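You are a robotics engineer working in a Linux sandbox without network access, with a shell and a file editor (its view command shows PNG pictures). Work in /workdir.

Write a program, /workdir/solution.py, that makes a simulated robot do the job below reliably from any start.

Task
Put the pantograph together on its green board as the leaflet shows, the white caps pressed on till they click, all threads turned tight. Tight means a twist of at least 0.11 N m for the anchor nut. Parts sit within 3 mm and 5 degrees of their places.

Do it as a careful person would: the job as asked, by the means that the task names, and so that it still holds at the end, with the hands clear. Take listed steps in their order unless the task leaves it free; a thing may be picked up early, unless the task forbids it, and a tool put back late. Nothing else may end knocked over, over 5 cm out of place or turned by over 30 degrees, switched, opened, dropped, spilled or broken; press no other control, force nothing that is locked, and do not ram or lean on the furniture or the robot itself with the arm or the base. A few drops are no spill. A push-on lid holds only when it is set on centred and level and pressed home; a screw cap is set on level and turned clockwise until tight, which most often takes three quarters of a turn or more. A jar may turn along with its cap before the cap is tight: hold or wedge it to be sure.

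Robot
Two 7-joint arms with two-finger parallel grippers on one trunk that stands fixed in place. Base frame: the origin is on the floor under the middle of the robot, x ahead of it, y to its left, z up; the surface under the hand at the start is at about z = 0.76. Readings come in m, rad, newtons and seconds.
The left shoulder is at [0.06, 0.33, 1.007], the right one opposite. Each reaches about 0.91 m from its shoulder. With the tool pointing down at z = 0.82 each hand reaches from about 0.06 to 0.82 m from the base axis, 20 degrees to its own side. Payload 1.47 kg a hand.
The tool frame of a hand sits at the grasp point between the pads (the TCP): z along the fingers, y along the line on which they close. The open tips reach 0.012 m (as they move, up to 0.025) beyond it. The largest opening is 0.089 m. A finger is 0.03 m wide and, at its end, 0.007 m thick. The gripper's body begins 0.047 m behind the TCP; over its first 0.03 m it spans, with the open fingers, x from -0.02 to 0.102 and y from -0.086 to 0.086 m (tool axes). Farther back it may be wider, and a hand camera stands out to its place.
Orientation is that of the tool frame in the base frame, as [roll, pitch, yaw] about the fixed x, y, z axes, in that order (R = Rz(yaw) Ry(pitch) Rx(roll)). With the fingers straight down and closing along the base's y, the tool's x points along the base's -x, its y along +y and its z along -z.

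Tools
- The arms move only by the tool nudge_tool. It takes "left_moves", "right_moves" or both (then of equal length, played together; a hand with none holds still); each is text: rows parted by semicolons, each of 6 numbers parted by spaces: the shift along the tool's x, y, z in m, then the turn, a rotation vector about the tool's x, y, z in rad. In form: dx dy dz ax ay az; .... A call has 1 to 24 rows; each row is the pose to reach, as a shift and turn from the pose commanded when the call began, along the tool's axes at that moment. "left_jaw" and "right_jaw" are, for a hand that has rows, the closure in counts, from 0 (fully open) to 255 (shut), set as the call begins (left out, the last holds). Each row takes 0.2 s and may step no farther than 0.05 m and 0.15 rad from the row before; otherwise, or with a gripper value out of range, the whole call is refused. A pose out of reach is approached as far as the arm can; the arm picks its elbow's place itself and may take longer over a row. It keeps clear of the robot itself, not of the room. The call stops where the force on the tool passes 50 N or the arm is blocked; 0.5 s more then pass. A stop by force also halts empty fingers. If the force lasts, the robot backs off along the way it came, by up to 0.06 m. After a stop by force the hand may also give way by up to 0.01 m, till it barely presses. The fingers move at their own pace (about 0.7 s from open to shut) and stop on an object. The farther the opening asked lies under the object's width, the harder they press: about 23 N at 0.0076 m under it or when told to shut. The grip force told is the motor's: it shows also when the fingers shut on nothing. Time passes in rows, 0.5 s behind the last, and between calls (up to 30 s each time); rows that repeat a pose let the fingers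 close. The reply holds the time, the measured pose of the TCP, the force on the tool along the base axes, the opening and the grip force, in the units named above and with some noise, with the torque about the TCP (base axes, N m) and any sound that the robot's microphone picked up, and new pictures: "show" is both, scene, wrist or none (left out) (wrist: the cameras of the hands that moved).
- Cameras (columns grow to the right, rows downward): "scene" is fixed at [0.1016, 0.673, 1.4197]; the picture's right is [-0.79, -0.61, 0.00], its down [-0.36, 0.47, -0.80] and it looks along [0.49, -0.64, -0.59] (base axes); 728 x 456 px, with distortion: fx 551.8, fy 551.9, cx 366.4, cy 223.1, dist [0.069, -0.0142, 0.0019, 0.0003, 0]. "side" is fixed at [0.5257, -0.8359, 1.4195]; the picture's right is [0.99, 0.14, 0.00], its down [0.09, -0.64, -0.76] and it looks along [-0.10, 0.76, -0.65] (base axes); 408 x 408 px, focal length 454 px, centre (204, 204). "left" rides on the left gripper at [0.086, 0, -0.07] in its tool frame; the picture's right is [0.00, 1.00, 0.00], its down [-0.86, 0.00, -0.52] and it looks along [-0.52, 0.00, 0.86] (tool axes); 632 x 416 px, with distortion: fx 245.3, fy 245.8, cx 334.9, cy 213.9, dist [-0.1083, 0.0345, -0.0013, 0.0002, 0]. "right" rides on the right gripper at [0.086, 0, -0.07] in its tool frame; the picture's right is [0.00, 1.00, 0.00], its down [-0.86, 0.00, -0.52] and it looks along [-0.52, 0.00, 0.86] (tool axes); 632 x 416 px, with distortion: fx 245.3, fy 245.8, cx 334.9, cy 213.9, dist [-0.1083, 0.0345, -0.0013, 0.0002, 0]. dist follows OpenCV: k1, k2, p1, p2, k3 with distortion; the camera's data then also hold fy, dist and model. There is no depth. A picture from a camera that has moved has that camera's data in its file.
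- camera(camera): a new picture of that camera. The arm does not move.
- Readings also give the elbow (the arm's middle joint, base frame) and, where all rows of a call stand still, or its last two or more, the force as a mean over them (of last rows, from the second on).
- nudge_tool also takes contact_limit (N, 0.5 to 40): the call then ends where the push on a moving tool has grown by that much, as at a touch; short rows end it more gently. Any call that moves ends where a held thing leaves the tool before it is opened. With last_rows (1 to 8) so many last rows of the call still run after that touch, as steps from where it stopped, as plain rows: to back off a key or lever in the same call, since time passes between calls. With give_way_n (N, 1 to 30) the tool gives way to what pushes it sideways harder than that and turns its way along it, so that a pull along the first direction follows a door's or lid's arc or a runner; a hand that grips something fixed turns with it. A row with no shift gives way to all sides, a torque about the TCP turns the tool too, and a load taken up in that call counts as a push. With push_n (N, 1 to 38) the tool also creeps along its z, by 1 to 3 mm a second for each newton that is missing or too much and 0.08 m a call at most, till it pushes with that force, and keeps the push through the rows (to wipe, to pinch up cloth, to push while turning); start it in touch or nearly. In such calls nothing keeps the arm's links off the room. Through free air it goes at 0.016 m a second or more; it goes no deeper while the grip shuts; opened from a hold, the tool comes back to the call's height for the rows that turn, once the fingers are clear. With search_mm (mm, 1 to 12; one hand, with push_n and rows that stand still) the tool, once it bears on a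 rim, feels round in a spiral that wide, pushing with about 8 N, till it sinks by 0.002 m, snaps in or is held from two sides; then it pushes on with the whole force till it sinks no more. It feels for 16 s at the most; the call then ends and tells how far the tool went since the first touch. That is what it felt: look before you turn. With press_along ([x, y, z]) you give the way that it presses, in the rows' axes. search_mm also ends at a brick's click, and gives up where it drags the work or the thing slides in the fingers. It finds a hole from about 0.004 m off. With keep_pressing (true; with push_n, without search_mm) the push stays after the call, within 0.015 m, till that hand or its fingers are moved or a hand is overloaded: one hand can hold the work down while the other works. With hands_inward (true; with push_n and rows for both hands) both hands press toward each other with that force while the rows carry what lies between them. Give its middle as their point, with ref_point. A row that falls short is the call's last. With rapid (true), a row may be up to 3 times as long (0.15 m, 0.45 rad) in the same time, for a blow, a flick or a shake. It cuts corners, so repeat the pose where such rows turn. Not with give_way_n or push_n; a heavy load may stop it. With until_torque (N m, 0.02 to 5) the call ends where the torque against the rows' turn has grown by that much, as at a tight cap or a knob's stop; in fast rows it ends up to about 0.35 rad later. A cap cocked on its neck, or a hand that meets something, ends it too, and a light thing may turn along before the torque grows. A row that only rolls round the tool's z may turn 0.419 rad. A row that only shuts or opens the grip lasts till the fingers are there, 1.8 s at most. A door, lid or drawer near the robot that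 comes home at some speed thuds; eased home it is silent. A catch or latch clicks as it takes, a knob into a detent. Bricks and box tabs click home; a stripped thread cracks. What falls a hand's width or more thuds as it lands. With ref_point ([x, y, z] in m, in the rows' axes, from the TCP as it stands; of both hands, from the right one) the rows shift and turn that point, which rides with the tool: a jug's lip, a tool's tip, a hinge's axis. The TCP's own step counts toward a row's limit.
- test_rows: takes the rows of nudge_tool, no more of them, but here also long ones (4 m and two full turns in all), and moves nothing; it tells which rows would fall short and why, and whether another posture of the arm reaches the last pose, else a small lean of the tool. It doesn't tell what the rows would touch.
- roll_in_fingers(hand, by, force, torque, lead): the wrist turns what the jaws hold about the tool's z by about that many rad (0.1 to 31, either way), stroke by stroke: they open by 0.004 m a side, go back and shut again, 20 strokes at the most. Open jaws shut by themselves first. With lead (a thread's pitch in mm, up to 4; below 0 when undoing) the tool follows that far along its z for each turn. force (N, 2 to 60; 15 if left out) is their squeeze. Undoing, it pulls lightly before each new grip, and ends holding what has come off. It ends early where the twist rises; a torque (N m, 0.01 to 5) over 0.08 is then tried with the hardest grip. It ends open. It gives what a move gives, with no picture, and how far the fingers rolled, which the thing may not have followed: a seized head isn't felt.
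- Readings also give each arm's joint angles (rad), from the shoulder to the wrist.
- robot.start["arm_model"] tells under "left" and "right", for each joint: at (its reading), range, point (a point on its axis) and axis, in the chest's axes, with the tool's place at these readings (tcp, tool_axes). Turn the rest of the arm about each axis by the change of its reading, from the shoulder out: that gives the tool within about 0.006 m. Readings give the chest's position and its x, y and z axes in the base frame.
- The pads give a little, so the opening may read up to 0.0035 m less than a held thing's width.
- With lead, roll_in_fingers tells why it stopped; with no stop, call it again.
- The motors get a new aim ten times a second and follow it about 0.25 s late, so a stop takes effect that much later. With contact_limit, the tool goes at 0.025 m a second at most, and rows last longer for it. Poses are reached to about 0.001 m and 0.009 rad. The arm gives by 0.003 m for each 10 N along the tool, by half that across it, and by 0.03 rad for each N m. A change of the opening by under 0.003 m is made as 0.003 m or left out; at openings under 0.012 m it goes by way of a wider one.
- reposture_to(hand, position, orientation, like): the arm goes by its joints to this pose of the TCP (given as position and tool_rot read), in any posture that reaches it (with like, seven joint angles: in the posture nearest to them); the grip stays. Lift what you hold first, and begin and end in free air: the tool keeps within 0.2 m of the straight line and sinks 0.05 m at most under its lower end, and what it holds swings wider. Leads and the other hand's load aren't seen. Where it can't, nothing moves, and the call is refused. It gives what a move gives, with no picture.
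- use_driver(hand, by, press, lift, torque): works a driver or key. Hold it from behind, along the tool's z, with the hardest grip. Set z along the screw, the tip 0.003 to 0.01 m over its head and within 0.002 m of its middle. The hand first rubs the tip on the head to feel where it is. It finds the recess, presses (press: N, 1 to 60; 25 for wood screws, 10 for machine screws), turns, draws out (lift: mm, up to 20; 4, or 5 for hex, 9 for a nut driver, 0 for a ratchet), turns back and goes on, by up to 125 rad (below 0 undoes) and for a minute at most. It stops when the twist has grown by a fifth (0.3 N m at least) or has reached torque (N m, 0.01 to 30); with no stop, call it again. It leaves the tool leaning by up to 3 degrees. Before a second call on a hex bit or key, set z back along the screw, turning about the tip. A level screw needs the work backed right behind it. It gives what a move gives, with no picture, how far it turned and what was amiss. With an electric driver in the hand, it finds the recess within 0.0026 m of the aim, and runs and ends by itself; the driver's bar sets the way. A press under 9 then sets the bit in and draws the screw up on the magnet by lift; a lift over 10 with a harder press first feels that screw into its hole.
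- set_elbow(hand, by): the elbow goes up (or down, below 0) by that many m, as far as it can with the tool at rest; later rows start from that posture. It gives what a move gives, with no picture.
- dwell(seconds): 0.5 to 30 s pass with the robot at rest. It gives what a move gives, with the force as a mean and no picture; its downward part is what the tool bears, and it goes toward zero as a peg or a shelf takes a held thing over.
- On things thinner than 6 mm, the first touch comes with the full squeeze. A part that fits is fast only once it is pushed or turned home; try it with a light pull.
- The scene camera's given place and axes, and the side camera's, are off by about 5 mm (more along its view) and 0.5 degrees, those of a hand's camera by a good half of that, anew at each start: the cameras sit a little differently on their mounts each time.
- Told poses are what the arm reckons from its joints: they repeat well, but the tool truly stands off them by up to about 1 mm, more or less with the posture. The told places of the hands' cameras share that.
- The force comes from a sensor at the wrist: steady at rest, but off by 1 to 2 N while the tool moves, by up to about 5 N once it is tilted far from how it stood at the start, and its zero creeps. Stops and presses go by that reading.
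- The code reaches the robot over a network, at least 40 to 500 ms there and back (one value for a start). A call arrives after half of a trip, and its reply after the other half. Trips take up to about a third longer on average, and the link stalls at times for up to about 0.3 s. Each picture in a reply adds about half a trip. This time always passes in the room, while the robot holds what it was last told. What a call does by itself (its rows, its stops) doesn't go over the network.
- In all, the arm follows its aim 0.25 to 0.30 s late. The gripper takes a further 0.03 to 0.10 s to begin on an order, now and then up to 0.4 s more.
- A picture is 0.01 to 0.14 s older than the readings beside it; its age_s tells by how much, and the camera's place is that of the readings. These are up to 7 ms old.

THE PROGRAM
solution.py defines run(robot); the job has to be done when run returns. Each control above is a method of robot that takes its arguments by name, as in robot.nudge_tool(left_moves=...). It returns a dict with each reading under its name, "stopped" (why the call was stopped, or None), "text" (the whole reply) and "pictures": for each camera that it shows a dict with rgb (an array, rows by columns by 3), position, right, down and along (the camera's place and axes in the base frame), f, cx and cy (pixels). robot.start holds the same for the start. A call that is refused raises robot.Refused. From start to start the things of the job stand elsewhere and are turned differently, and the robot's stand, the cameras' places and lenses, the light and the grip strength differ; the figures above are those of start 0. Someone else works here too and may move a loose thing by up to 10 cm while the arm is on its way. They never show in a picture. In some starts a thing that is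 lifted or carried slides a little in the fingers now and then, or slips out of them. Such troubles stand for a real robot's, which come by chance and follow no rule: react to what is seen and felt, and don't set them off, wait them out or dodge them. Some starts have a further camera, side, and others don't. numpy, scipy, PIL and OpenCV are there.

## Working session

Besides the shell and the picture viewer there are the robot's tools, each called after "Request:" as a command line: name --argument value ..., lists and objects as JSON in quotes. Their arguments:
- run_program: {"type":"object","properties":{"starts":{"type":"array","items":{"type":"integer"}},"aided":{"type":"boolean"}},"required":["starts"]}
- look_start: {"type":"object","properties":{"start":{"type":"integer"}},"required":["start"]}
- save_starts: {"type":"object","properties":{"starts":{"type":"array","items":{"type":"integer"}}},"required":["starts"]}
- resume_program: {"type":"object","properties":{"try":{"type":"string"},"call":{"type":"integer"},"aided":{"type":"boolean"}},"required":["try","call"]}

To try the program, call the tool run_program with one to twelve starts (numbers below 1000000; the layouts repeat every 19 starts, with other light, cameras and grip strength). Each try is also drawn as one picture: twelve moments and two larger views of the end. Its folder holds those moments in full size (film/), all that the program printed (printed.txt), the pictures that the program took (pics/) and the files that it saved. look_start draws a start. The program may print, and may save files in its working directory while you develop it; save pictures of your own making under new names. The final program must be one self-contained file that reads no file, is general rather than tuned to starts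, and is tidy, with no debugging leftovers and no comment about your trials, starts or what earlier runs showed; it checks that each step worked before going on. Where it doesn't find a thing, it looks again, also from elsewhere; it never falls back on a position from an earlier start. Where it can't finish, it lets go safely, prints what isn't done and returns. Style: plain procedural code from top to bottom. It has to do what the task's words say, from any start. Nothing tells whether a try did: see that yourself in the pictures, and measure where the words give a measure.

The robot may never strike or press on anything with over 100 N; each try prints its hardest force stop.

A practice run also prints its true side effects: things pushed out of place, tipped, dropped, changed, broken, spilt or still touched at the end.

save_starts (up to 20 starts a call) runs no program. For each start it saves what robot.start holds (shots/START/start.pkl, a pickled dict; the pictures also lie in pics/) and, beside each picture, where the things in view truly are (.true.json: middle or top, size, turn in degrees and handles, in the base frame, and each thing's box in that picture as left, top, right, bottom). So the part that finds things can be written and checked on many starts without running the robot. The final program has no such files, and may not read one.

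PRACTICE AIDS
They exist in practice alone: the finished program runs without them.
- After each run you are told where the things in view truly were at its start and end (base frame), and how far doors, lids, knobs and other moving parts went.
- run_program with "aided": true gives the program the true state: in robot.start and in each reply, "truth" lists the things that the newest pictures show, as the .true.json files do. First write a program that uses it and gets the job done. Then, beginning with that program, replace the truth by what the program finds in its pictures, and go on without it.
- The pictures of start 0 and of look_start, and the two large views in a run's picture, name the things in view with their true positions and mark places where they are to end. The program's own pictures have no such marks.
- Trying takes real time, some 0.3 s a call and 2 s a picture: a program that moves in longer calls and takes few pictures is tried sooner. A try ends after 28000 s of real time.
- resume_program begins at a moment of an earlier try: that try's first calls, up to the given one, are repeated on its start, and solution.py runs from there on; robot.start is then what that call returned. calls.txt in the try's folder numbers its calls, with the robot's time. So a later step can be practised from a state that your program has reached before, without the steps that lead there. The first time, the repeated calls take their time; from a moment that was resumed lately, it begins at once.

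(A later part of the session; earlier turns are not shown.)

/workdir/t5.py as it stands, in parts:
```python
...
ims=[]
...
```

Request:
run_program --starts '[113,114,115,116,117,118,119,120]'

```text
start 113: the program ran to its end; ended at 1404 s after 358 calls; force stops 0; side effects: none; picture: runs/048_start113/film.png
truly, at the start (base frame, m): setting board middle [0.648, -0.033, 0.778], turned 85.0 degrees; pivot foot middle [0.714, -0.401, 0.782], turned -154.0 degrees; pivot foot middle [0.528, -0.416, 0.782], turned 129.0 degrees; pivot foot middle [0.611, -0.361, 0.782], turned 56.0 degrees; tracer foot middle [0.667, -0.369, 0.782], turned 107.0 degrees; long arm middle [0.632, 0.356, 0.776], turned -1.0 degrees; long arm middle [0.631, 0.306, 0.776], turned -1.0 degrees; short arm middle [0.631, 0.256, 0.776], turned -1.0 degrees; short arm middle [0.63, 0.206, 0.776], turned -1.0 degrees; lead holder middle [0.718, -0.325, 0.773], turned 176.0 degrees; ring weight middle [0.497, -0.317, 0.771], turned -80.0 degrees; pivot cap middle [0.603, -0.267, 0.772], turned -179.0 degrees; pivot cap middle [0.628, -0.321, 0.772], turned 22.0 degrees; pivot cap middle [0.506, -0.24, 0.772], turned 139.0 degrees; pivot cap middle [0.737, -0.231, 0.772], turned 125.0 degrees; anchor nut middle [0.477, -0.392, 0.766], turned -176.0 degrees
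truly, at the end (base frame, m): setting board middle [0.648, -0.033, 0.778], turned 85.0 degrees; pivot foot middle [0.651, 0.031, 0.783], turned -128.0 degrees; pivot foot middle [0.64, -0.098, 0.783], turned 161.0 degrees; pivot foot middle [0.566, -0.026, 0.783], turned 68.0 degrees; tracer foot middle [0.725, -0.04, 0.783], turned -95.0 degrees; long arm middle [0.651, 0.032, 0.788], turned 34.0 degrees; long arm middle [0.64, -0.097, 0.783], turned -44.0 degrees; short arm middle [0.682, -0.068, 0.788], turned -146.0 degrees; short arm middle [0.688, -0.004, 0.783], turned -44.0 degrees; lead holder middle [0.737, 0.089, 0.798], turned 18.0 degrees; ring weight middle [0.737, 0.089, 0.813], turned 39.0 degrees; pivot cap middle [0.652, 0.031, 0.798], turned -163.0 degrees; pivot cap middle [0.725, -0.04, 0.798], turned 67.0 degrees; pivot cap middle [0.566, -0.026, 0.798], turned 146.0 degrees; pivot cap middle [0.64, -0.098, 0.798], turned 59.0 degrees; anchor nut middle [0.714, -0.169, 0.792], turned -126.0 degrees
The pantograph is put together.

start 114: the program ran to its end; ended at 1576 s after 398 calls; force stops 0; side effects: none; picture: runs/048_start114/film.png
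truly, at the start (base frame, m): setting board middle [0.588, -0.025, 0.778], turned -91.0 degrees; pivot foot middle [0.654, -0.432, 0.778], turned 52.0 degrees; pivot foot middle [0.555, -0.394, 0.782], turned -88.0 degrees; pivot foot middle [0.563, -0.325, 0.782], turned 91.0 degrees; tracer foot middle [0.695, -0.282, 0.782], turned 74.0 degrees; long arm middle [0.579, 0.363, 0.776], turned -2.0 degrees; long arm middle [0.577, 0.313, 0.776], turned -2.0 degrees; short arm middle [0.576, 0.263, 0.776], turned -2.0 degrees; short arm middle [0.575, 0.213, 0.776], turned -2.0 degrees; lead holder middle [0.624, -0.274, 0.773], turned 8.0 degrees; ring weight middle [0.596, -0.377, 0.771], turned 175.0 degrees; pivot cap middle [0.592, -0.213, 0.77], turned 93.0 degrees; pivot cap middle [0.448, -0.304, 0.772], turned 22.0 degrees; pivot cap middle [0.535, -0.261, 0.772], turned 90.0 degrees; pivot cap middle [0.484, -0.347, 0.772], turned 88.0 degrees; anchor nut middle [0.54, -0.209, 0.77], turned -1.0 degrees
truly, at the end (base frame, m): setting board middle [0.588, -0.026, 0.778], turned -91.0 degrees; pivot foot middle [0.589, -0.091, 0.783], turned -150.0 degrees; pivot foot middle [0.671, -0.028, 0.783], turned -141.0 degrees; pivot foot middle [0.592, 0.039, 0.783], turned 116.0 degrees; tracer foot middle [0.511, -0.025, 0.783], turned 96.0 degrees; long arm middle [0.589, -0.091, 0.788], turned 38.0 degrees; long arm middle [0.592, 0.038, 0.783], turned -40.0 degrees; short arm middle [0.551, 0.007, 0.788], turned 38.0 degrees; short arm middle [0.55, -0.059, 0.783], turned -40.0 degrees; lead holder middle [0.508, -0.155, 0.798], turned 105.0 degrees; ring weight middle [0.508, -0.155, 0.813], turned -160.0 degrees; pivot cap middle [0.592, 0.039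, 0.798], turned 49.0 degrees; pivot cap middle [0.589, -0.091, 0.798], turned 46.0 degrees; pivot cap middle [0.671, -0.028, 0.798], turned 136.0 degrees; pivot cap middle [0.511, -0.025, 0.798], turned 54.0 degrees; anchor nut middle [0.514, 0.106, 0.792], turned -28.0 degrees
foot top: a foot is not where it was seen
arm 1: a part slipped out of the left hand
The pantograph is put together.

start 115: the program ran to its end; ended at 1485 s after 374 calls; force stops 0; side effects: none; picture: runs/048_start115/film.png
truly, at the start (base frame, m): setting board middle [0.581, -0.076, 0.778], turned -90.0 degrees; pivot foot middle [0.636, -0.338, 0.782], turned 151.0 degrees; pivot foot middle [0.459, -0.443, 0.782], turned -30.0 degrees; pivot foot middle [0.542, -0.439, 0.782], turned 18.0 degrees; tracer foot middle [0.68, -0.412, 0.782], turned 171.0 degrees; long arm middle [0.569, 0.308, 0.776], turned 3.0 degrees; long arm middle [0.572, 0.258, 0.776], turned 3.0 degrees; short arm middle [0.574, 0.208, 0.776], turned 3.0 degrees; short arm middle [0.576, 0.158, 0.776], turned 3.0 degrees; lead holder middle [0.433, -0.317, 0.771], turned -82.0 degrees; ring weight middle [0.584, -0.293, 0.771], turned -167.0 degrees; pivot cap middle [0.511, -0.328, 0.772], turned 162.0 degrees; pivot cap middle [0.581, -0.482, 0.766], turned -101.0 degrees; pivot cap middle [0.705, -0.31, 0.772], turned -30.0 degrees; pivot cap middle [0.458, -0.263, 0.77], turned -145.0 degrees; anchor nut middle [0.58, -0.401, 0.772], turned 179.0 degrees
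truly, at the end (base frame, m): setting board middle [0.581, -0.076, 0.778], turned -90.0 degrees; pivot foot middle [0.664, -0.075, 0.783], turned 173.0 degrees; pivot foot middle [0.584, -0.01, 0.783], turned 18.0 degrees; pivot foot middle [0.585, -0.141, 0.783], turned 46.0 degrees; tracer foot middle [0.505, -0.076, 0.783], turned -159.0 degrees; long arm middle [0.584, -0.141, 0.788], turned -141.0 degrees; long arm middle [0.584, -0.01, 0.783], turned -39.0 degrees; short arm middle [0.544, -0.042, 0.788], turned 39.0 degrees; short arm middle [0.545, -0.108, 0.783], turned -39.0 degrees; lead holder middle [0.504, -0.205, 0.798], turned 95.0 degrees; ring weight middle [0.505, -0.205, 0.813], turned -159.0 degrees; pivot cap middle [0.664, -0.075, 0.798], turned 158.0 degrees; pivot cap middle [0.505, -0.076, 0.798], turned 11.0 degrees; pivot cap middle [0.584, -0.01, 0.798], turned 6.0 degrees; pivot cap middle [0.585, -0.141, 0.798], turned 109.0 degrees; anchor nut middle [0.504, 0.054, 0.792], turned -130.0 degrees
ring: a ring has moved
The pantograph is put together.

start 116: the program ran to its end; ended at 1324 s after 327 calls; force stops 0; side effects: none; picture: runs/048_start116/film.png
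truly, at the start (base frame, m): setting board middle [0.495, -0.027, 0.778], turned -88.0 degrees; pivot foot middle [0.461, -0.225, 0.782], turned 120.0 degrees; pivot foot middle [0.508, -0.228, 0.782], turned 116.0 degrees; pivot foot middle [0.525, -0.287, 0.782], turned 57.0 degrees; tracer foot middle [0.608, -0.251, 0.782], turned 149.0 degrees; long arm middle [0.531, 0.351, 0.776], turned -2.0 degrees; long arm middle [0.529, 0.301, 0.776], turned -2.0 degrees; short arm middle [0.527, 0.251, 0.776], turned -2.0 degrees; short arm middle [0.525, 0.201, 0.776], turned -2.0 degrees; lead holder middle [0.64, -0.412, 0.773], turned -109.0 degrees; ring weight middle [0.562, -0.355, 0.771], turned -84.0 degrees; pivot cap middle [0.42, -0.433, 0.766], turned 158.0 degrees; pivot cap middle [0.405, -0.29, 0.772], turned 93.0 degrees; pivot cap middle [0.568, -0.416, 0.772], turned 12.0 degrees; pivot cap middle [0.412, -0.235, 0.772], turned -155.0 degrees; anchor nut middle [0.444, -0.389, 0.772], turned -128.0 degrees
truly, at the end (base frame, m): setting board middle [0.494, -0.028, 0.778], turned -88.0 degrees; pivot foot middle [0.499, -0.093, 0.783], turned 133.0 degrees; pivot foot middle [0.577, -0.025, 0.783], turned 133.0 degrees; pivot foot middle [0.495, 0.037, 0.783], turned 96.0 degrees; tracer foot middle [0.417, -0.031, 0.783], turned -173.0 degrees; long arm middle [0.499, -0.092, 0.788], turned 41.0 degrees; long arm middle [0.495, 0.037, 0.783], turned -37.0 degrees; short arm middle [0.456, 0.002, 0.788], turned 41.0 degrees; short arm middle [0.458, -0.062, 0.783], turned -37.0 degrees; lead holder middle [0.422, -0.16, 0.798], turned 145.0 degrees; ring weight middle [0.422, -0.16, 0.813], turned -36.0 degrees; pivot cap middle [0.417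, -0.031, 0.798], turned -69.0 degrees; pivot cap middle [0.577, -0.025, 0.798], turned 108.0 degrees; pivot cap middle [0.499, -0.093, 0.798], turned 46.0 degrees; pivot cap middle [0.495, 0.037, 0.798], turned -115.0 degrees; anchor nut middle [0.413, 0.099, 0.792], turned -67.0 degrees
The right arm keeps its posture: it found no way there; nothing moved
The pantograph is put together.

start 117: the program ran to its end; ended at 1490 s after 370 calls; force stops 0; side effects: none; picture: runs/048_start117/film.png
truly, at the start (base frame, m): setting board middle [0.58, -0.08, 0.778], turned -90.0 degrees; pivot foot middle [0.597, -0.483, 0.776], turned 166.0 degrees; pivot foot middle [0.519, -0.484, 0.776], turned -126.0 degrees; pivot foot middle [0.429, -0.352, 0.779], turned -94.0 degrees; tracer foot middle [0.567, -0.328, 0.782], turned 115.0 degrees; long arm middle [0.57, 0.301, 0.776], turned 4.0 degrees; long arm middle [0.574, 0.251, 0.776], turned 4.0 degrees; short arm middle [0.578, 0.202, 0.776], turned 4.0 degrees; short arm middle [0.582, 0.152, 0.776], turned 4.0 degrees; lead holder middle [0.584, -0.376, 0.773], turned 63.0 degrees; ring weight middle [0.678, -0.437, 0.771], turned 112.0 degrees; pivot cap middle [0.652, -0.312, 0.772], turned 112.0 degrees; pivot cap middle [0.441, -0.438, 0.772], turned -138.0 degrees; pivot cap middle [0.459, -0.29, 0.772], turned 120.0 degrees; pivot cap middle [0.533, -0.403, 0.772], turned -13.0 degrees; anchor nut middle [0.529, -0.263, 0.769], turned -119.0 degrees
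truly, at the end (base frame, m): setting board middle [0.58, -0.08, 0.778], turned -90.0 degrees; pivot foot middle [0.582, -0.015, 0.783], turned -143.0 degrees; pivot foot middle [0.582, -0.144, 0.783], turned -93.0 degrees; pivot foot middle [0.662, -0.079, 0.783], turned -69.0 degrees; tracer foot middle [0.502, -0.08, 0.783], turned 141.0 degrees; long arm middle [0.583, -0.144, 0.788], turned -141.0 degrees; long arm middle [0.582, -0.014, 0.783], turned -39.0 degrees; short arm middle [0.542, -0.047, 0.788], turned 39.0 degrees; short arm middle [0.542, -0.112, 0.783], turned -39.0 degrees; lead holder middle [0.503, -0.209, 0.798], turned -93.0 degrees; ring weight middle [0.502, -0.208, 0.813], turned 142.0 degrees; pivot cap middle [0.582, -0.144, 0.798], turned 119.0 degrees; pivot cap middle [0.662, -0.079, 0.798], turned -64.0 degrees; pivot cap middle [0.582, -0.015, 0.798], turned 140.0 degrees; pivot cap middle [0.502, -0.08, 0.798], turned 33.0 degrees; anchor nut middle [0.502, 0.05, 0.792], turned -7.0 degrees
The pantograph is put together.

start 118: the program ran to its end; ended at 1496 s after 386 calls; force stops 0; side effects: none; picture: runs/048_start118/film.png
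truly, at the start (base frame, m): setting board middle [0.654, 0.027, 0.778], turned -89.0 degrees; pivot foot middle [0.768, -0.268, 0.782], turned -100.0 degrees; pivot foot middle [0.528, -0.266, 0.778], turned 120.0 degrees; pivot foot middle [0.611, -0.173, 0.782], turned -141.0 degrees; tracer foot middle [0.753, -0.314, 0.782], turned 104.0 degrees; long arm middle [0.651, 0.394, 0.776], turned 0.0 degrees; long arm middle [0.651, 0.344, 0.776], turned 0.0 degrees; short arm middle [0.651, 0.294, 0.776], turned 0.0 degrees; short arm middle [0.651, 0.244, 0.776], turned 0.0 degrees; lead holder middle [0.566, -0.329, 0.773], turned 34.0 degrees; ring weight middle [0.801, -0.208, 0.771], turned 61.0 degrees; pivot cap middle [0.631, -0.363, 0.772], turned 1.0 degrees; pivot cap middle [0.558, -0.182, 0.772], turned 162.0 degrees; pivot cap middle [0.645, -0.217, 0.772], turned -96.0 degrees; pivot cap middle [0.709, -0.189, 0.772], turned -137.0 degrees; anchor nut middle [0.694, -0.251, 0.772], turned -100.0 degrees
truly, at the end (base frame, m): setting board middle [0.654, 0.028, 0.778], turned -89.0 degrees; pivot foot middle [0.658, -0.037, 0.783], turned -83.0 degrees; pivot foot middle [0.656, 0.094, 0.783], turned 145.0 degrees; pivot foot middle [0.736, 0.03, 0.783], turned -132.0 degrees; tracer foot middle [0.577, 0.027, 0.783], turned 127.0 degrees; long arm middle [0.658, -0.036, 0.788], turned 41.0 degrees; long arm middle [0.655, 0.094, 0.783], turned -38.0 degrees; short arm middle [0.616, 0.061, 0.788], turned 40.0 degrees; short arm middle [0.617, -0.005, 0.783], turned -38.0 degrees; lead holder middle [0.58, -0.103, 0.798], turned 34.0 degrees; ring weight middle [0.58, -0.102, 0.813], turned 77.0 degrees; pivot cap middle [0.577, 0.027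, 0.798], turned 40.0 degrees; pivot cap middle [0.736, 0.03, 0.798], turned -180.0 degrees; pivot cap middle [0.656, 0.094, 0.798], turned -72.0 degrees; pivot cap middle [0.658, -0.037, 0.798], turned -118.0 degrees; anchor nut middle [0.574, 0.157, 0.792], turned -61.0 degrees
The pantograph is put together.

start 119: the program ran to its end; ended at 1662 s after 429 calls; force stops 0; side effects: none; picture: runs/048_start119/film.png
truly, at the start (base frame, m): setting board middle [0.676, -0.02, 0.778], turned -91.0 degrees; pivot foot middle [0.683, -0.245, 0.782], turned 121.0 degrees; pivot foot middle [0.694, -0.394, 0.782], turned -47.0 degrees; pivot foot middle [0.835, -0.292, 0.771], turned -90.0 degrees; tracer foot middle [0.552, -0.416, 0.782], turned 57.0 degrees; long arm middle [0.665, 0.35, 0.776], turned 5.0 degrees; long arm middle [0.669, 0.3, 0.776], turned 5.0 degrees; short arm middle [0.673, 0.25, 0.776], turned 5.0 degrees; short arm middle [0.677, 0.201, 0.776], turned 5.0 degrees; lead holder middle [0.77, -0.343, 0.773], turned -105.0 degrees; ring weight middle [0.673, -0.335, 0.771], turned -14.0 degrees; pivot cap middle [0.82, -0.21, 0.766], turned -119.0 degrees; pivot cap middle [0.619, -0.352, 0.772], turned 97.0 degrees; pivot cap middle [0.787, -0.39, 0.772], turned -147.0 degrees; pivot cap middle [0.558, -0.359, 0.772], turned -102.0 degrees; anchor nut middle [0.581, -0.287, 0.772], turned -175.0 degrees
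truly, at the end (base frame, m): setting board middle [0.676, -0.019, 0.778], turned -90.0 degrees; pivot foot middle [0.68, 0.046, 0.783], turned 144.0 degrees; pivot foot middle [0.759, -0.019, 0.783], turned -16.0 degrees; pivot foot middle [0.678, -0.083, 0.783], turned -90.0 degrees; tracer foot middle [0.599, -0.018, 0.783], turned 107.0 degrees; long arm middle [0.679, -0.083, 0.788], turned -142.0 degrees; long arm middle [0.68, 0.046, 0.783], turned -39.0 degrees; short arm middle [0.64, 0.015, 0.788], turned 38.0 degrees; short arm middle [0.638, -0.05, 0.783], turned -40.0 degrees; lead holder middle [0.598, -0.147, 0.798], turned 93.0 degrees; ring weight middle [0.598, -0.147, 0.813], turned -9.0 degrees; pivot cap middle [0.678, -0.083, 0.798], turned -119.0 degrees; pivot cap middle [0.599, -0.018, 0.798], turned 168.0 degrees; pivot cap middle [0.68, 0.046, 0.798], turned -125.0 degrees; pivot cap middle [0.759, -0.019, 0.798], turned -28.0 degrees; anchor nut middle [0.6, 0.112, 0.792], turned -78.0 degrees
The right arm keeps its posture: it found no way there; nothing moved
The pantograph is put together.

start 120: the program ran to its end; ended at 1324 s after 323 calls; force stops 0; side effects: none; picture: runs/048_start120/film.png
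truly, at the start (base frame, m): setting board middle [0.534, 0.022, 0.778], turned -94.0 degrees; pivot foot middle [0.566, -0.225, 0.782], turned -91.0 degrees; pivot foot middle [0.445, -0.207, 0.782], turned 34.0 degrees; pivot foot middle [0.622, -0.366, 0.782], turned -74.0 degrees; tracer foot middle [0.466, -0.323, 0.782], turned -130.0 degrees; long arm middle [0.511, 0.405, 0.776], turned 0.0 degrees; long arm middle [0.51, 0.355, 0.776], turned 0.0 degrees; short arm middle [0.51, 0.305, 0.776], turned 0.0 degrees; short arm middle [0.51, 0.255, 0.776], turned 0.0 degrees; lead holder middle [0.584, -0.342, 0.773], turned -24.0 degrees; ring weight middle [0.396, -0.315, 0.771], turned 80.0 degrees; pivot cap middle [0.526, -0.252, 0.772], turned 113.0 degrees; pivot cap middle [0.392, -0.237, 0.772], turned 55.0 degrees; pivot cap middle [0.671, -0.253, 0.766], turned 169.0 degrees; pivot cap middle [0.565, -0.175, 0.772], turned 28.0 degrees; anchor nut middle [0.494, -0.207, 0.772], turned -172.0 degrees
truly, at the end (base frame, m): setting board middle [0.532, 0.022, 0.778], turned -93.0 degrees; pivot foot middle [0.539, 0.086, 0.783], turned -57.0 degrees; pivot foot middle [0.615, 0.017, 0.783], turned -179.0 degrees; pivot foot middle [0.531, -0.043, 0.783], turned -31.0 degrees; tracer foot middle [0.455, 0.027, 0.783], turned -93.0 degrees; long arm middle [0.531, -0.043, 0.788], turned 35.0 degrees; long arm middle [0.539, 0.087, 0.783], turned -43.0 degrees; short arm middle [0.497, 0.057, 0.788], turned 36.0 degrees; short arm middle [0.493, -0.008, 0.783], turned -43.0 degrees; lead holder middle [0.447, -0.103, 0.798], turned 101.0 degrees; ring weight middle [0.447, -0.103, 0.813], turned 112.0 degrees; pivot cap middle [0.531, -0.043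, 0.798], turned 136.0 degrees; pivot cap middle [0.539, 0.086, 0.798], turned 79.0 degrees; pivot cap middle [0.455, 0.027, 0.798], turned 176.0 degrees; pivot cap middle [0.615, 0.017, 0.798], turned 80.0 degrees; anchor nut middle [0.463, 0.156, 0.792], turned -154.0 degrees
The pantograph is put together.
```

View /workdir/runs/048_start114/film.png

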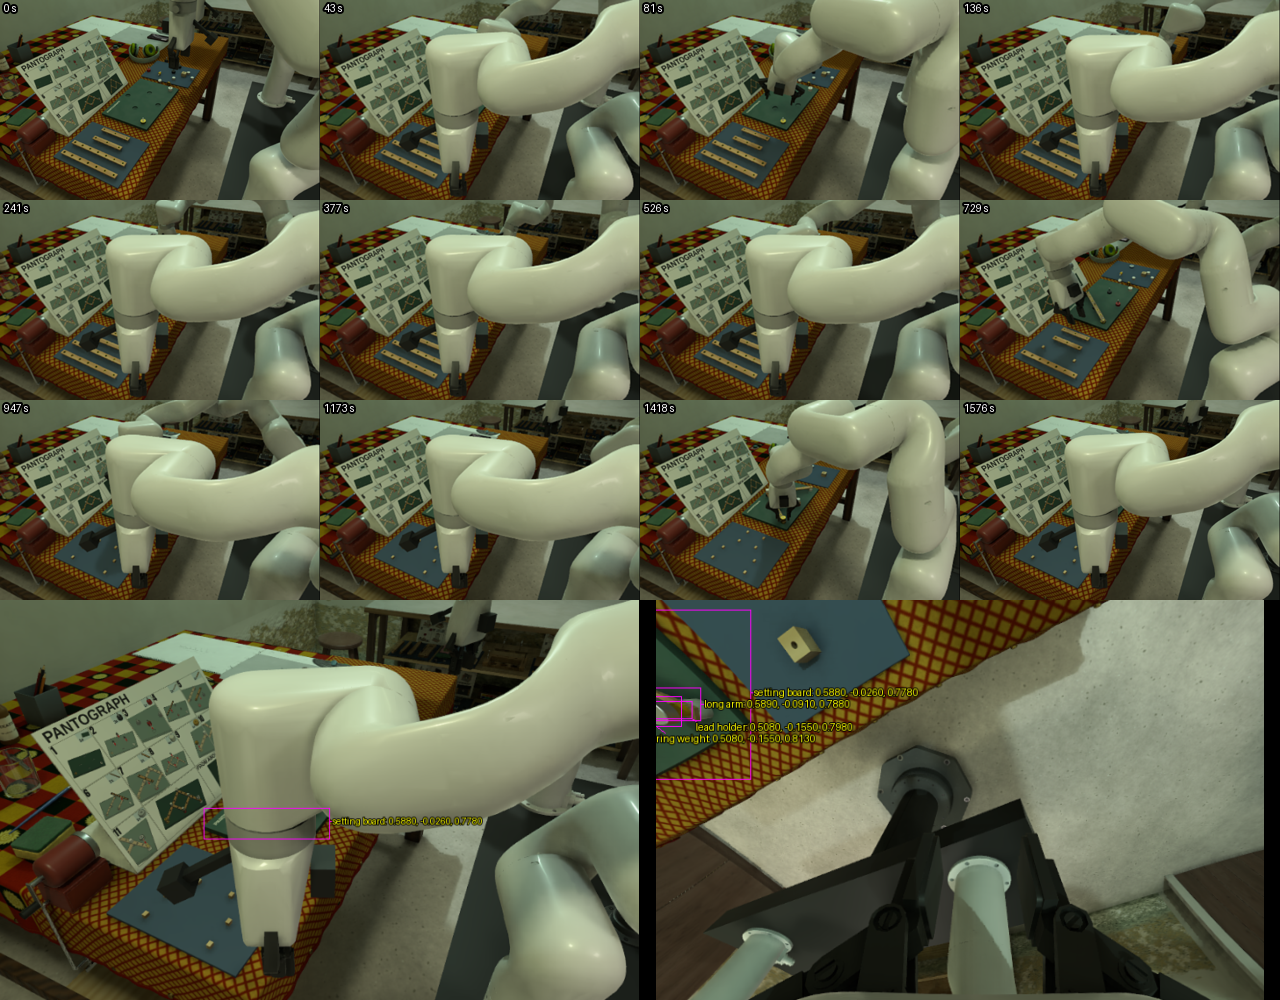

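```bash
cd /workdir && cp solution.py sol_048.py && ls runs/048_start114 | head && cat tmp_drop.py && cat dev2.py && df -h . | tail -1
```

```text
calls.txt
film
film.png
pics
printed.txt
solution.py
import random
DROPS={}
_cross=cross_over
_follow=follow
WHICH=('foot','tracer','cap','nut','holder','ring'); LAST=15
def follow(hand,poses,width=None,rest=0,**o):
    step=next((s for s in STEPS if s not in STATE['done']),None)
    if DROPS.get('armed') and STATE['held'] and STATE['held']['kind'] in WHICH and step not in DROPS and len(poses)>5:
        DROPS[step]=1; rnd=random.Random(int(STATE['home'][0]*1e6)+len(DROPS))
        k=rnd.randrange(1,len(poses)-1)
        _follow(hand,poses[:k]); note('DROP',step,k,len(poses),tool_pose(hand)[0]*1000)
        _follow(hand,poses[k:k+3],opening(hand)+7*MM)
    return _follow(hand,poses,width,rest,**o)
def cross_over(*a,**k):
    DROPS['armed']=True
    try: return _cross(*a,**k)
    finally: DROPS['armed']=False
class GiveUp(Exception): pass
COUNT={}
_survey=survey
def survey():
    step=next((s for s in STEPS if s not in STATE['done']),None)
    COUNT[step]=COUNT.get(step,0)+1
    if COUNT[step]>5: raise GiveUp
    return _survey()
def print(*a): note('!!',*a)
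def assemble():
    find_board()
    for hand in ("right", "left"):
        calibrate(hand)
    for step in list(STEPS)[:LAST]:
        try: ok=carry_out(step)
        except GiveUp: ok=False
        if not ok:
            note('!! GAVE UP',step); builtins.print('gave up',step)
            if STEPS[step][0] not in ('cap','nut'): return
            recover()
        STATE["done"].append(step)
import pickle,time,cProfile,pstats,io
np.set_printoptions(precision=3,suppress=True,linewidth=200)
LOG=[];RAW=[];CALLS=[]
def fmt(x):
    if isinstance(x,(float,np.floating)): return '%.2f'%x
    if isinstance(x,np.ndarray): return str(np.round(x,3 if np.abs(x).max()<1.2 and x.size==3 and abs(x.flat[2]-0.78)<0.05 else 1).tolist()).replace(', ',' ')
    if isinstance(x,list): return '['+' '.join(map(fmt,x))+']'
    return str(x)
import builtins
NOTES=open('notes.txt','w')
def note(*a): builtins.print(' '.join(map(fmt,a)),'#%d c%d'%(len(RAW),len(CALLS)),file=NOTES,flush=True)
def print(*a):
    builtins.print(*a); note('!!',*a)
def keep(tag,x): LOG.append((tag,len(RAW),x))
_last_view=last_view
def last_view(hand):
    v=_last_view(hand)
    p=dict(STATE['reply']['pictures'][hand]); p['rgb']=cv2.imencode('.png',p['rgb'])[1]
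    RAW.append(dict(hand=hand,width=v['width'],picture=p,truth=STATE['reply'].get('truth'),t=STATE['reply']['time_s'],board=STATE.get('board'),done=list(STATE['done']),held=STATE['held'] and dict(STATE['held']),call=len(CALLS),loose=[dict(p) for p in STATE['loose']]))
    return v
class Proxy:
    def __init__(s,r): s.r=r; s.start=r.start; s.Refused=r.Refused
    def __getattr__(s,n):
        def f(**k):
            rep=getattr(s.r,n)(**k)
            CALLS.append((n,k,{a:b for a,b in rep.items() if a not in('pictures','truth')},dict(STATE['aim'])))
            return rep
        return f
_run=run
PROFILE=False
def run(robot):
    t=time.process_time(); w=time.time(); pr=cProfile.Profile(time.process_time) if PROFILE else None
    try:
        if pr: pr.enable()
        _run(Proxy(robot))
    finally:
        if pr:
            pr.disable(); s=io.StringIO(); pstats.Stats(pr,stream=s).sort_stats('cumulative').print_stats(70); open('prof.txt','w').write(s.getvalue())
        print('cpu',round(time.process_time()-t),'wall',round(time.time()-w),'sim',STATE['reply']['time_s'],'pictures',len(RAW),'calls',len(CALLS))
        pickle.dump((LOG,RAW,{k:v for k,v in STATE.items() if k not in("robot","reply","views","setbacks")},CALLS),open('log.pkl','wb'))
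/dev/vda        252G   21G   61G  26% /
```

```bash
cd /workdir && cat > lastv.py <<'E'
import sys,glob,cv2,numpy as np
run=sys.argv[1]; ims=[]
for d in sorted(glob.glob(f'runs/{run}_start*')):
    f=sorted(glob.glob(d+'/pics/*.png'))[-2]
    im=cv2.resize(cv2.imread(f),(474,312)); cv2.putText(im,d.split('start')[1],(5,20),0,0.7,(255,255,255),2); ims.append(im)
while len(ims)%3: ims.append(ims[0]*0)
cv2.imwrite('v/lastv.png',np.vstack([np.hstack(ims[i:i+3]) for i in range(0,len(ims),3)]))
E
python3 lastv.py 048; ls runs/048_start114/pics | tail -4
```

```text
452_right.json
452_right.png
453_right.json
453_right.png
```

View /workdir/v/lastv.png

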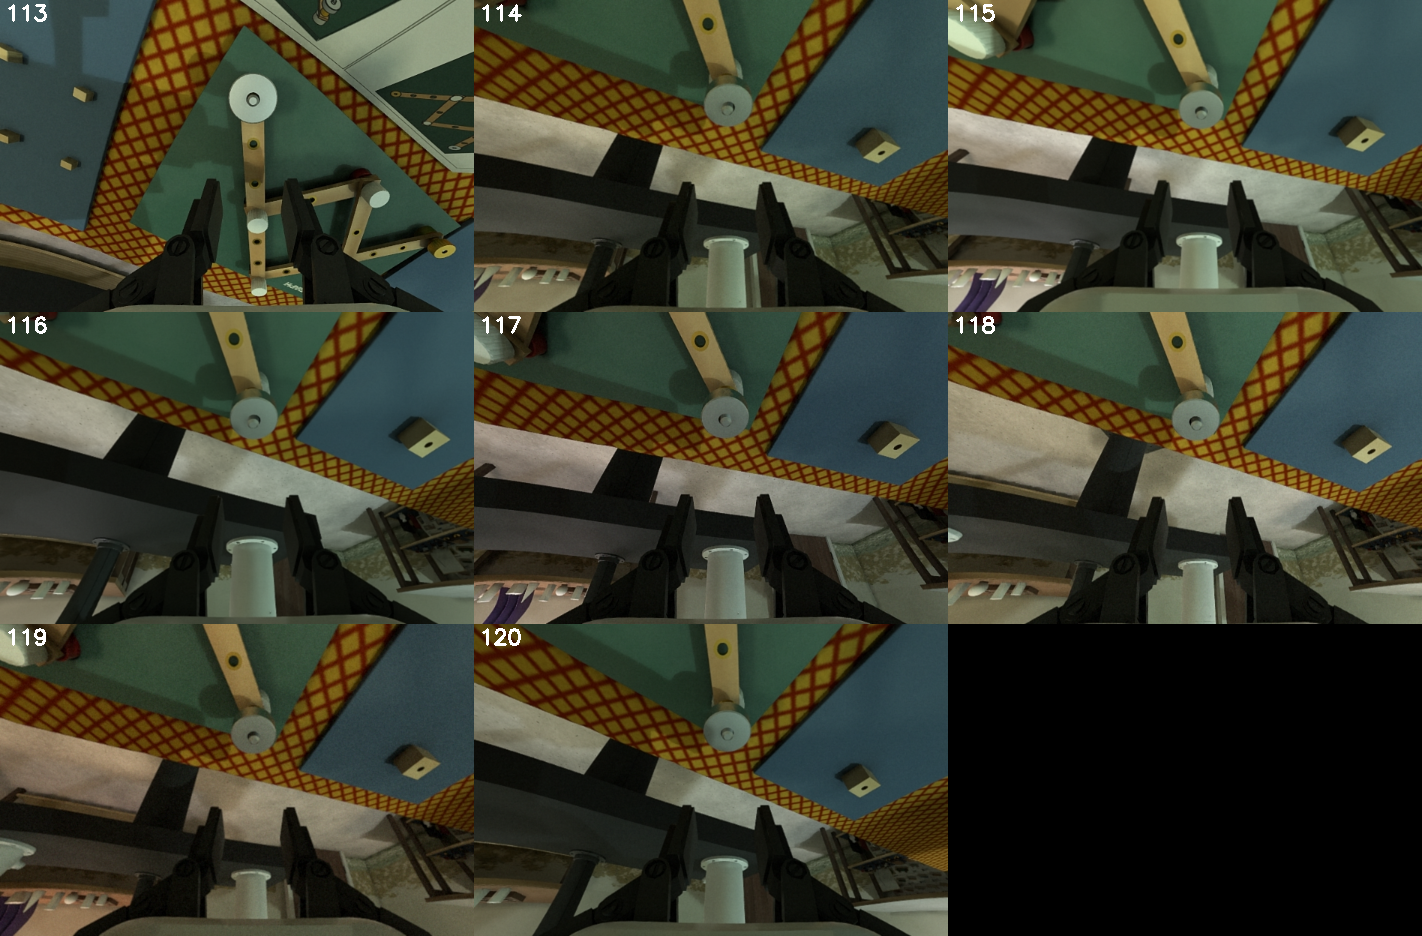

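```bash
cd /workdir && sed -i "s/^WHICH=.*/WHICH=('long','short'); LAST=8/" tmp_drop.py && python3 build.py dev2.py tmp_drop.py && python3 -c "import ast;ast.parse(open('solution.py').read())" && cat nt.sh st.py ea.py rl.py
```

```text
# nt.sh RUN START [from-pattern] : condensed notes
f=$(ls -d runs/$(printf %03d $1)_start$2)/notes.txt
grep -v "^   board\|^   in hand\|blobs\|^   level\|^  arm\|^hover\|^gripped\|^  ends cap\|rolled None" $f | sed -n "/${3:-.}/,\$p" | cut -c1-${4:-170} | sed -E 's/ c[0-9]+$//; s/\[\[([^]]*)\] \[\1\]\]/[\1]/; s/ \[0\.[0-9]+( 0\.[0-9]+)+\] #/ #/' | awk '/^   touch/{printf "%s",$0; gsub(/.*/,""); t=1; next} {print}' | sed -E 's/\] \[[^]]*\] #[0-9]+   eased ([-0-9.]+) \[[^]]*\]/] eased \1/'
import sys,glob,re
for d in sorted(glob.glob('/workdir/runs/%03d_*'%int(sys.argv[1]))):
    try: L=open(d+'/notes.txt').read().split('\n')
    except Exception: continue
    out=[];n=0
    for l in L:
        if l.startswith('PLAN'): n=0; m=re.match(r'PLAN (.*?) (left|right) ([\d.]+)',l); cur=m.group(2)[0]
        elif l.startswith('SET DOWN'): out.append('SD')
        elif l.startswith('   touch'): n+=1
        elif l.startswith('   pressed'): w=l.split(); out.append('p%s%s'%(w[1],'+' if w[-3]!='0' else '-'))
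        elif l.startswith('   pushed') and l.split()[1] not in('3.50','2'):
            w=l.split()
            if w[-3]=='True' and not (out and out[-1].startswith('P')): out.append('P'+w[1])
        elif l.startswith('   rolled'): out.append('R' if 'twist' in l.split('[')[0] else 'r')
        elif l.startswith('check'):
            m=re.match(r'check (.*?) \[\[(.*?)\] \[(.*?)\]\] ([\d.]+) ([\d.]+) ([\d.]+)',l); v=[abs(float(x)) for x in (m.group(2)+' '+m.group(3)).split()]
            flag='' if max(v)<1.2 and float(m.group(5))>0.42 and float(m.group(6))>0.58 else '(%s e%s c%s)'%(m.group(2),m.group(5),m.group(6))
            out.append(m.group(1).replace('foot ','f').replace('cap ','c').replace('arm ','a')[:3]+':%d%s'%(n,flag))
        elif l.startswith('!!') and ':' in l: out.append('!'+l.split(':')[1].split('#')[0].strip()[:28]+'!')
    print(d.split('start')[1],' '.join(out))
from rl import *
import sys,time,core
def loose_truth(R,n):
    T={}
    for k in range(n-15,n+1):
        for t in R.RAW[k-1]['truth']:
            if 'arm' in t['name']: T[tuple(np.round(t['centre'],2))]=t
    out=[]
    for t in T.values():
        c=np.array(t['centre']); kind=NAME[t['name']]
        if any(STEPS[s][0]==kind and length(seat(s)[0]-c)<4*MM for s in STATE['done']): continue
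        if any(o[0]==kind and length(o[1]-c)<3*MM for o in out): continue
        out.append((kind,c,t))
    return out
def cases(run,starts):
    for s in starts:
        R=Run(run,s); seen=[]
        for t,n,x in R.LOG:
            if t!='survey': continue
            R.use(n); STATE['board']=x['board']; T=loose_truth(R,n)
            key=sorted(tuple(np.round(c,2)) for k,c,_ in T)
            if seen.count(key)>=2: continue
            seen.append(key); yield R,s,n,T
if __name__=='__main__':
    good=bad=0; t0=time.process_time(); low=[]
    for R,s,n,T in cases(int(sys.argv[1]),[int(a) for a in sys.argv[2:]]):
        views=[R.view(k) for k in range(n-15,n+1)]; views=[v for v in views if v['width']>0.08]
        arms=spot_arms(views,STATE['home'],[0.26,0.52])
        for k,c,t in T:
            m=[a for a in arms if a['kind']==k and length(a['pose'][0]-c)<6*MM]
            if m: good+=1; arms=[a for a in arms if a is not m[0]]; low.append(round(m[0]['score'],2))
            else: bad+=1; print(s,n,'MISS',k,c*1000,t['yaw'],t['tilt'],t['foot_top_z'])
        for a in arms: print(s,n,'   false',a['kind'],a['pose'][0]*1000,round(np.degrees(roll_of(a['pose']))),round(a['score'],2))
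    print('good',good,'bad',bad,'cpu',round(time.process_time()-t0),sorted(low)[:8])
from vw import *
import glob,time,os
NAME={'pivot foot':'foot','tracer foot':'tracer','pivot cap':'cap','anchor nut':'nut','ring weight':'ring','lead holder':'holder','long arm':'long','short arm':'short','setting board':'board'}
class Run:
    def __init__(s,run,start=None):
        s.dir=[d for d in sorted(glob.glob('/workdir/runs/%03d_*'%run)) if start is None or d.endswith('start%d'%start)][0]
        s.LOG,s.RAW,s.ST,s.CALLS=pickle.load(open(s.dir+'/log.pkl','rb')); s.use()
        s.lines=open(s.dir+('/notes.txt' if os.path.exists(s.dir+'/notes.txt') else '/printed.txt')).read().split('\n')
    def use(s,n=None):
        STATE.clear(); STATE.update(s.ST)
        if n:
            r=s.RAW[n-1]; STATE.update(board=r['board'],done=list(r['done']),held=r['held']); STATE['reply']=s.CALLS[r['call']-1][2]
            if 'loose' in r: STATE['loose']=r['loose']
    def view(s,n):
        r=s.RAW[n-1]; p=dict(r['picture']); p['rgb']=cv2.imdecode(p['rgb'],1); v=make_view(p,r['hand'],r['width']); v['truth']=r['truth']; v['n']=n; return v
    def truth(s,n,kind,near=None):
        T=[t for t in s.RAW[n-1]['truth'] or [] if NAME.get(t['name'])==kind]
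        if near is not None: T=sorted(T,key=lambda t:length(np.array(t['centre'])-near))
        return T[0] if T else None
    def marks(s,pat):
        import re
        return [(int(re.search(r'#(\d+) c',l).group(1)),l) for l in s.lines if re.search(pat,l) and '#' in l]
def board_overlay(v,scale=2,reach=3):
    im=cv2.resize(pic(v,0.6),None,fx=scale,fy=scale,interpolation=cv2.INTER_CUBIC)
    P,N,off,size,found=find_edges(v,board_contour(v),reach)
    px=project(v,P)[0]
    for p,o,s,f in zip(px,off,size,found):
        cv2.circle(im,tuple(((p+0.5)*scale-0.5).round().astype(int)),1,(255,0,255) if f and abs(o/s)<0.8 else (0,255,255) if f else (0,0,255),-1)
    return np.ascontiguousarray(im[::-1,::-1])
```

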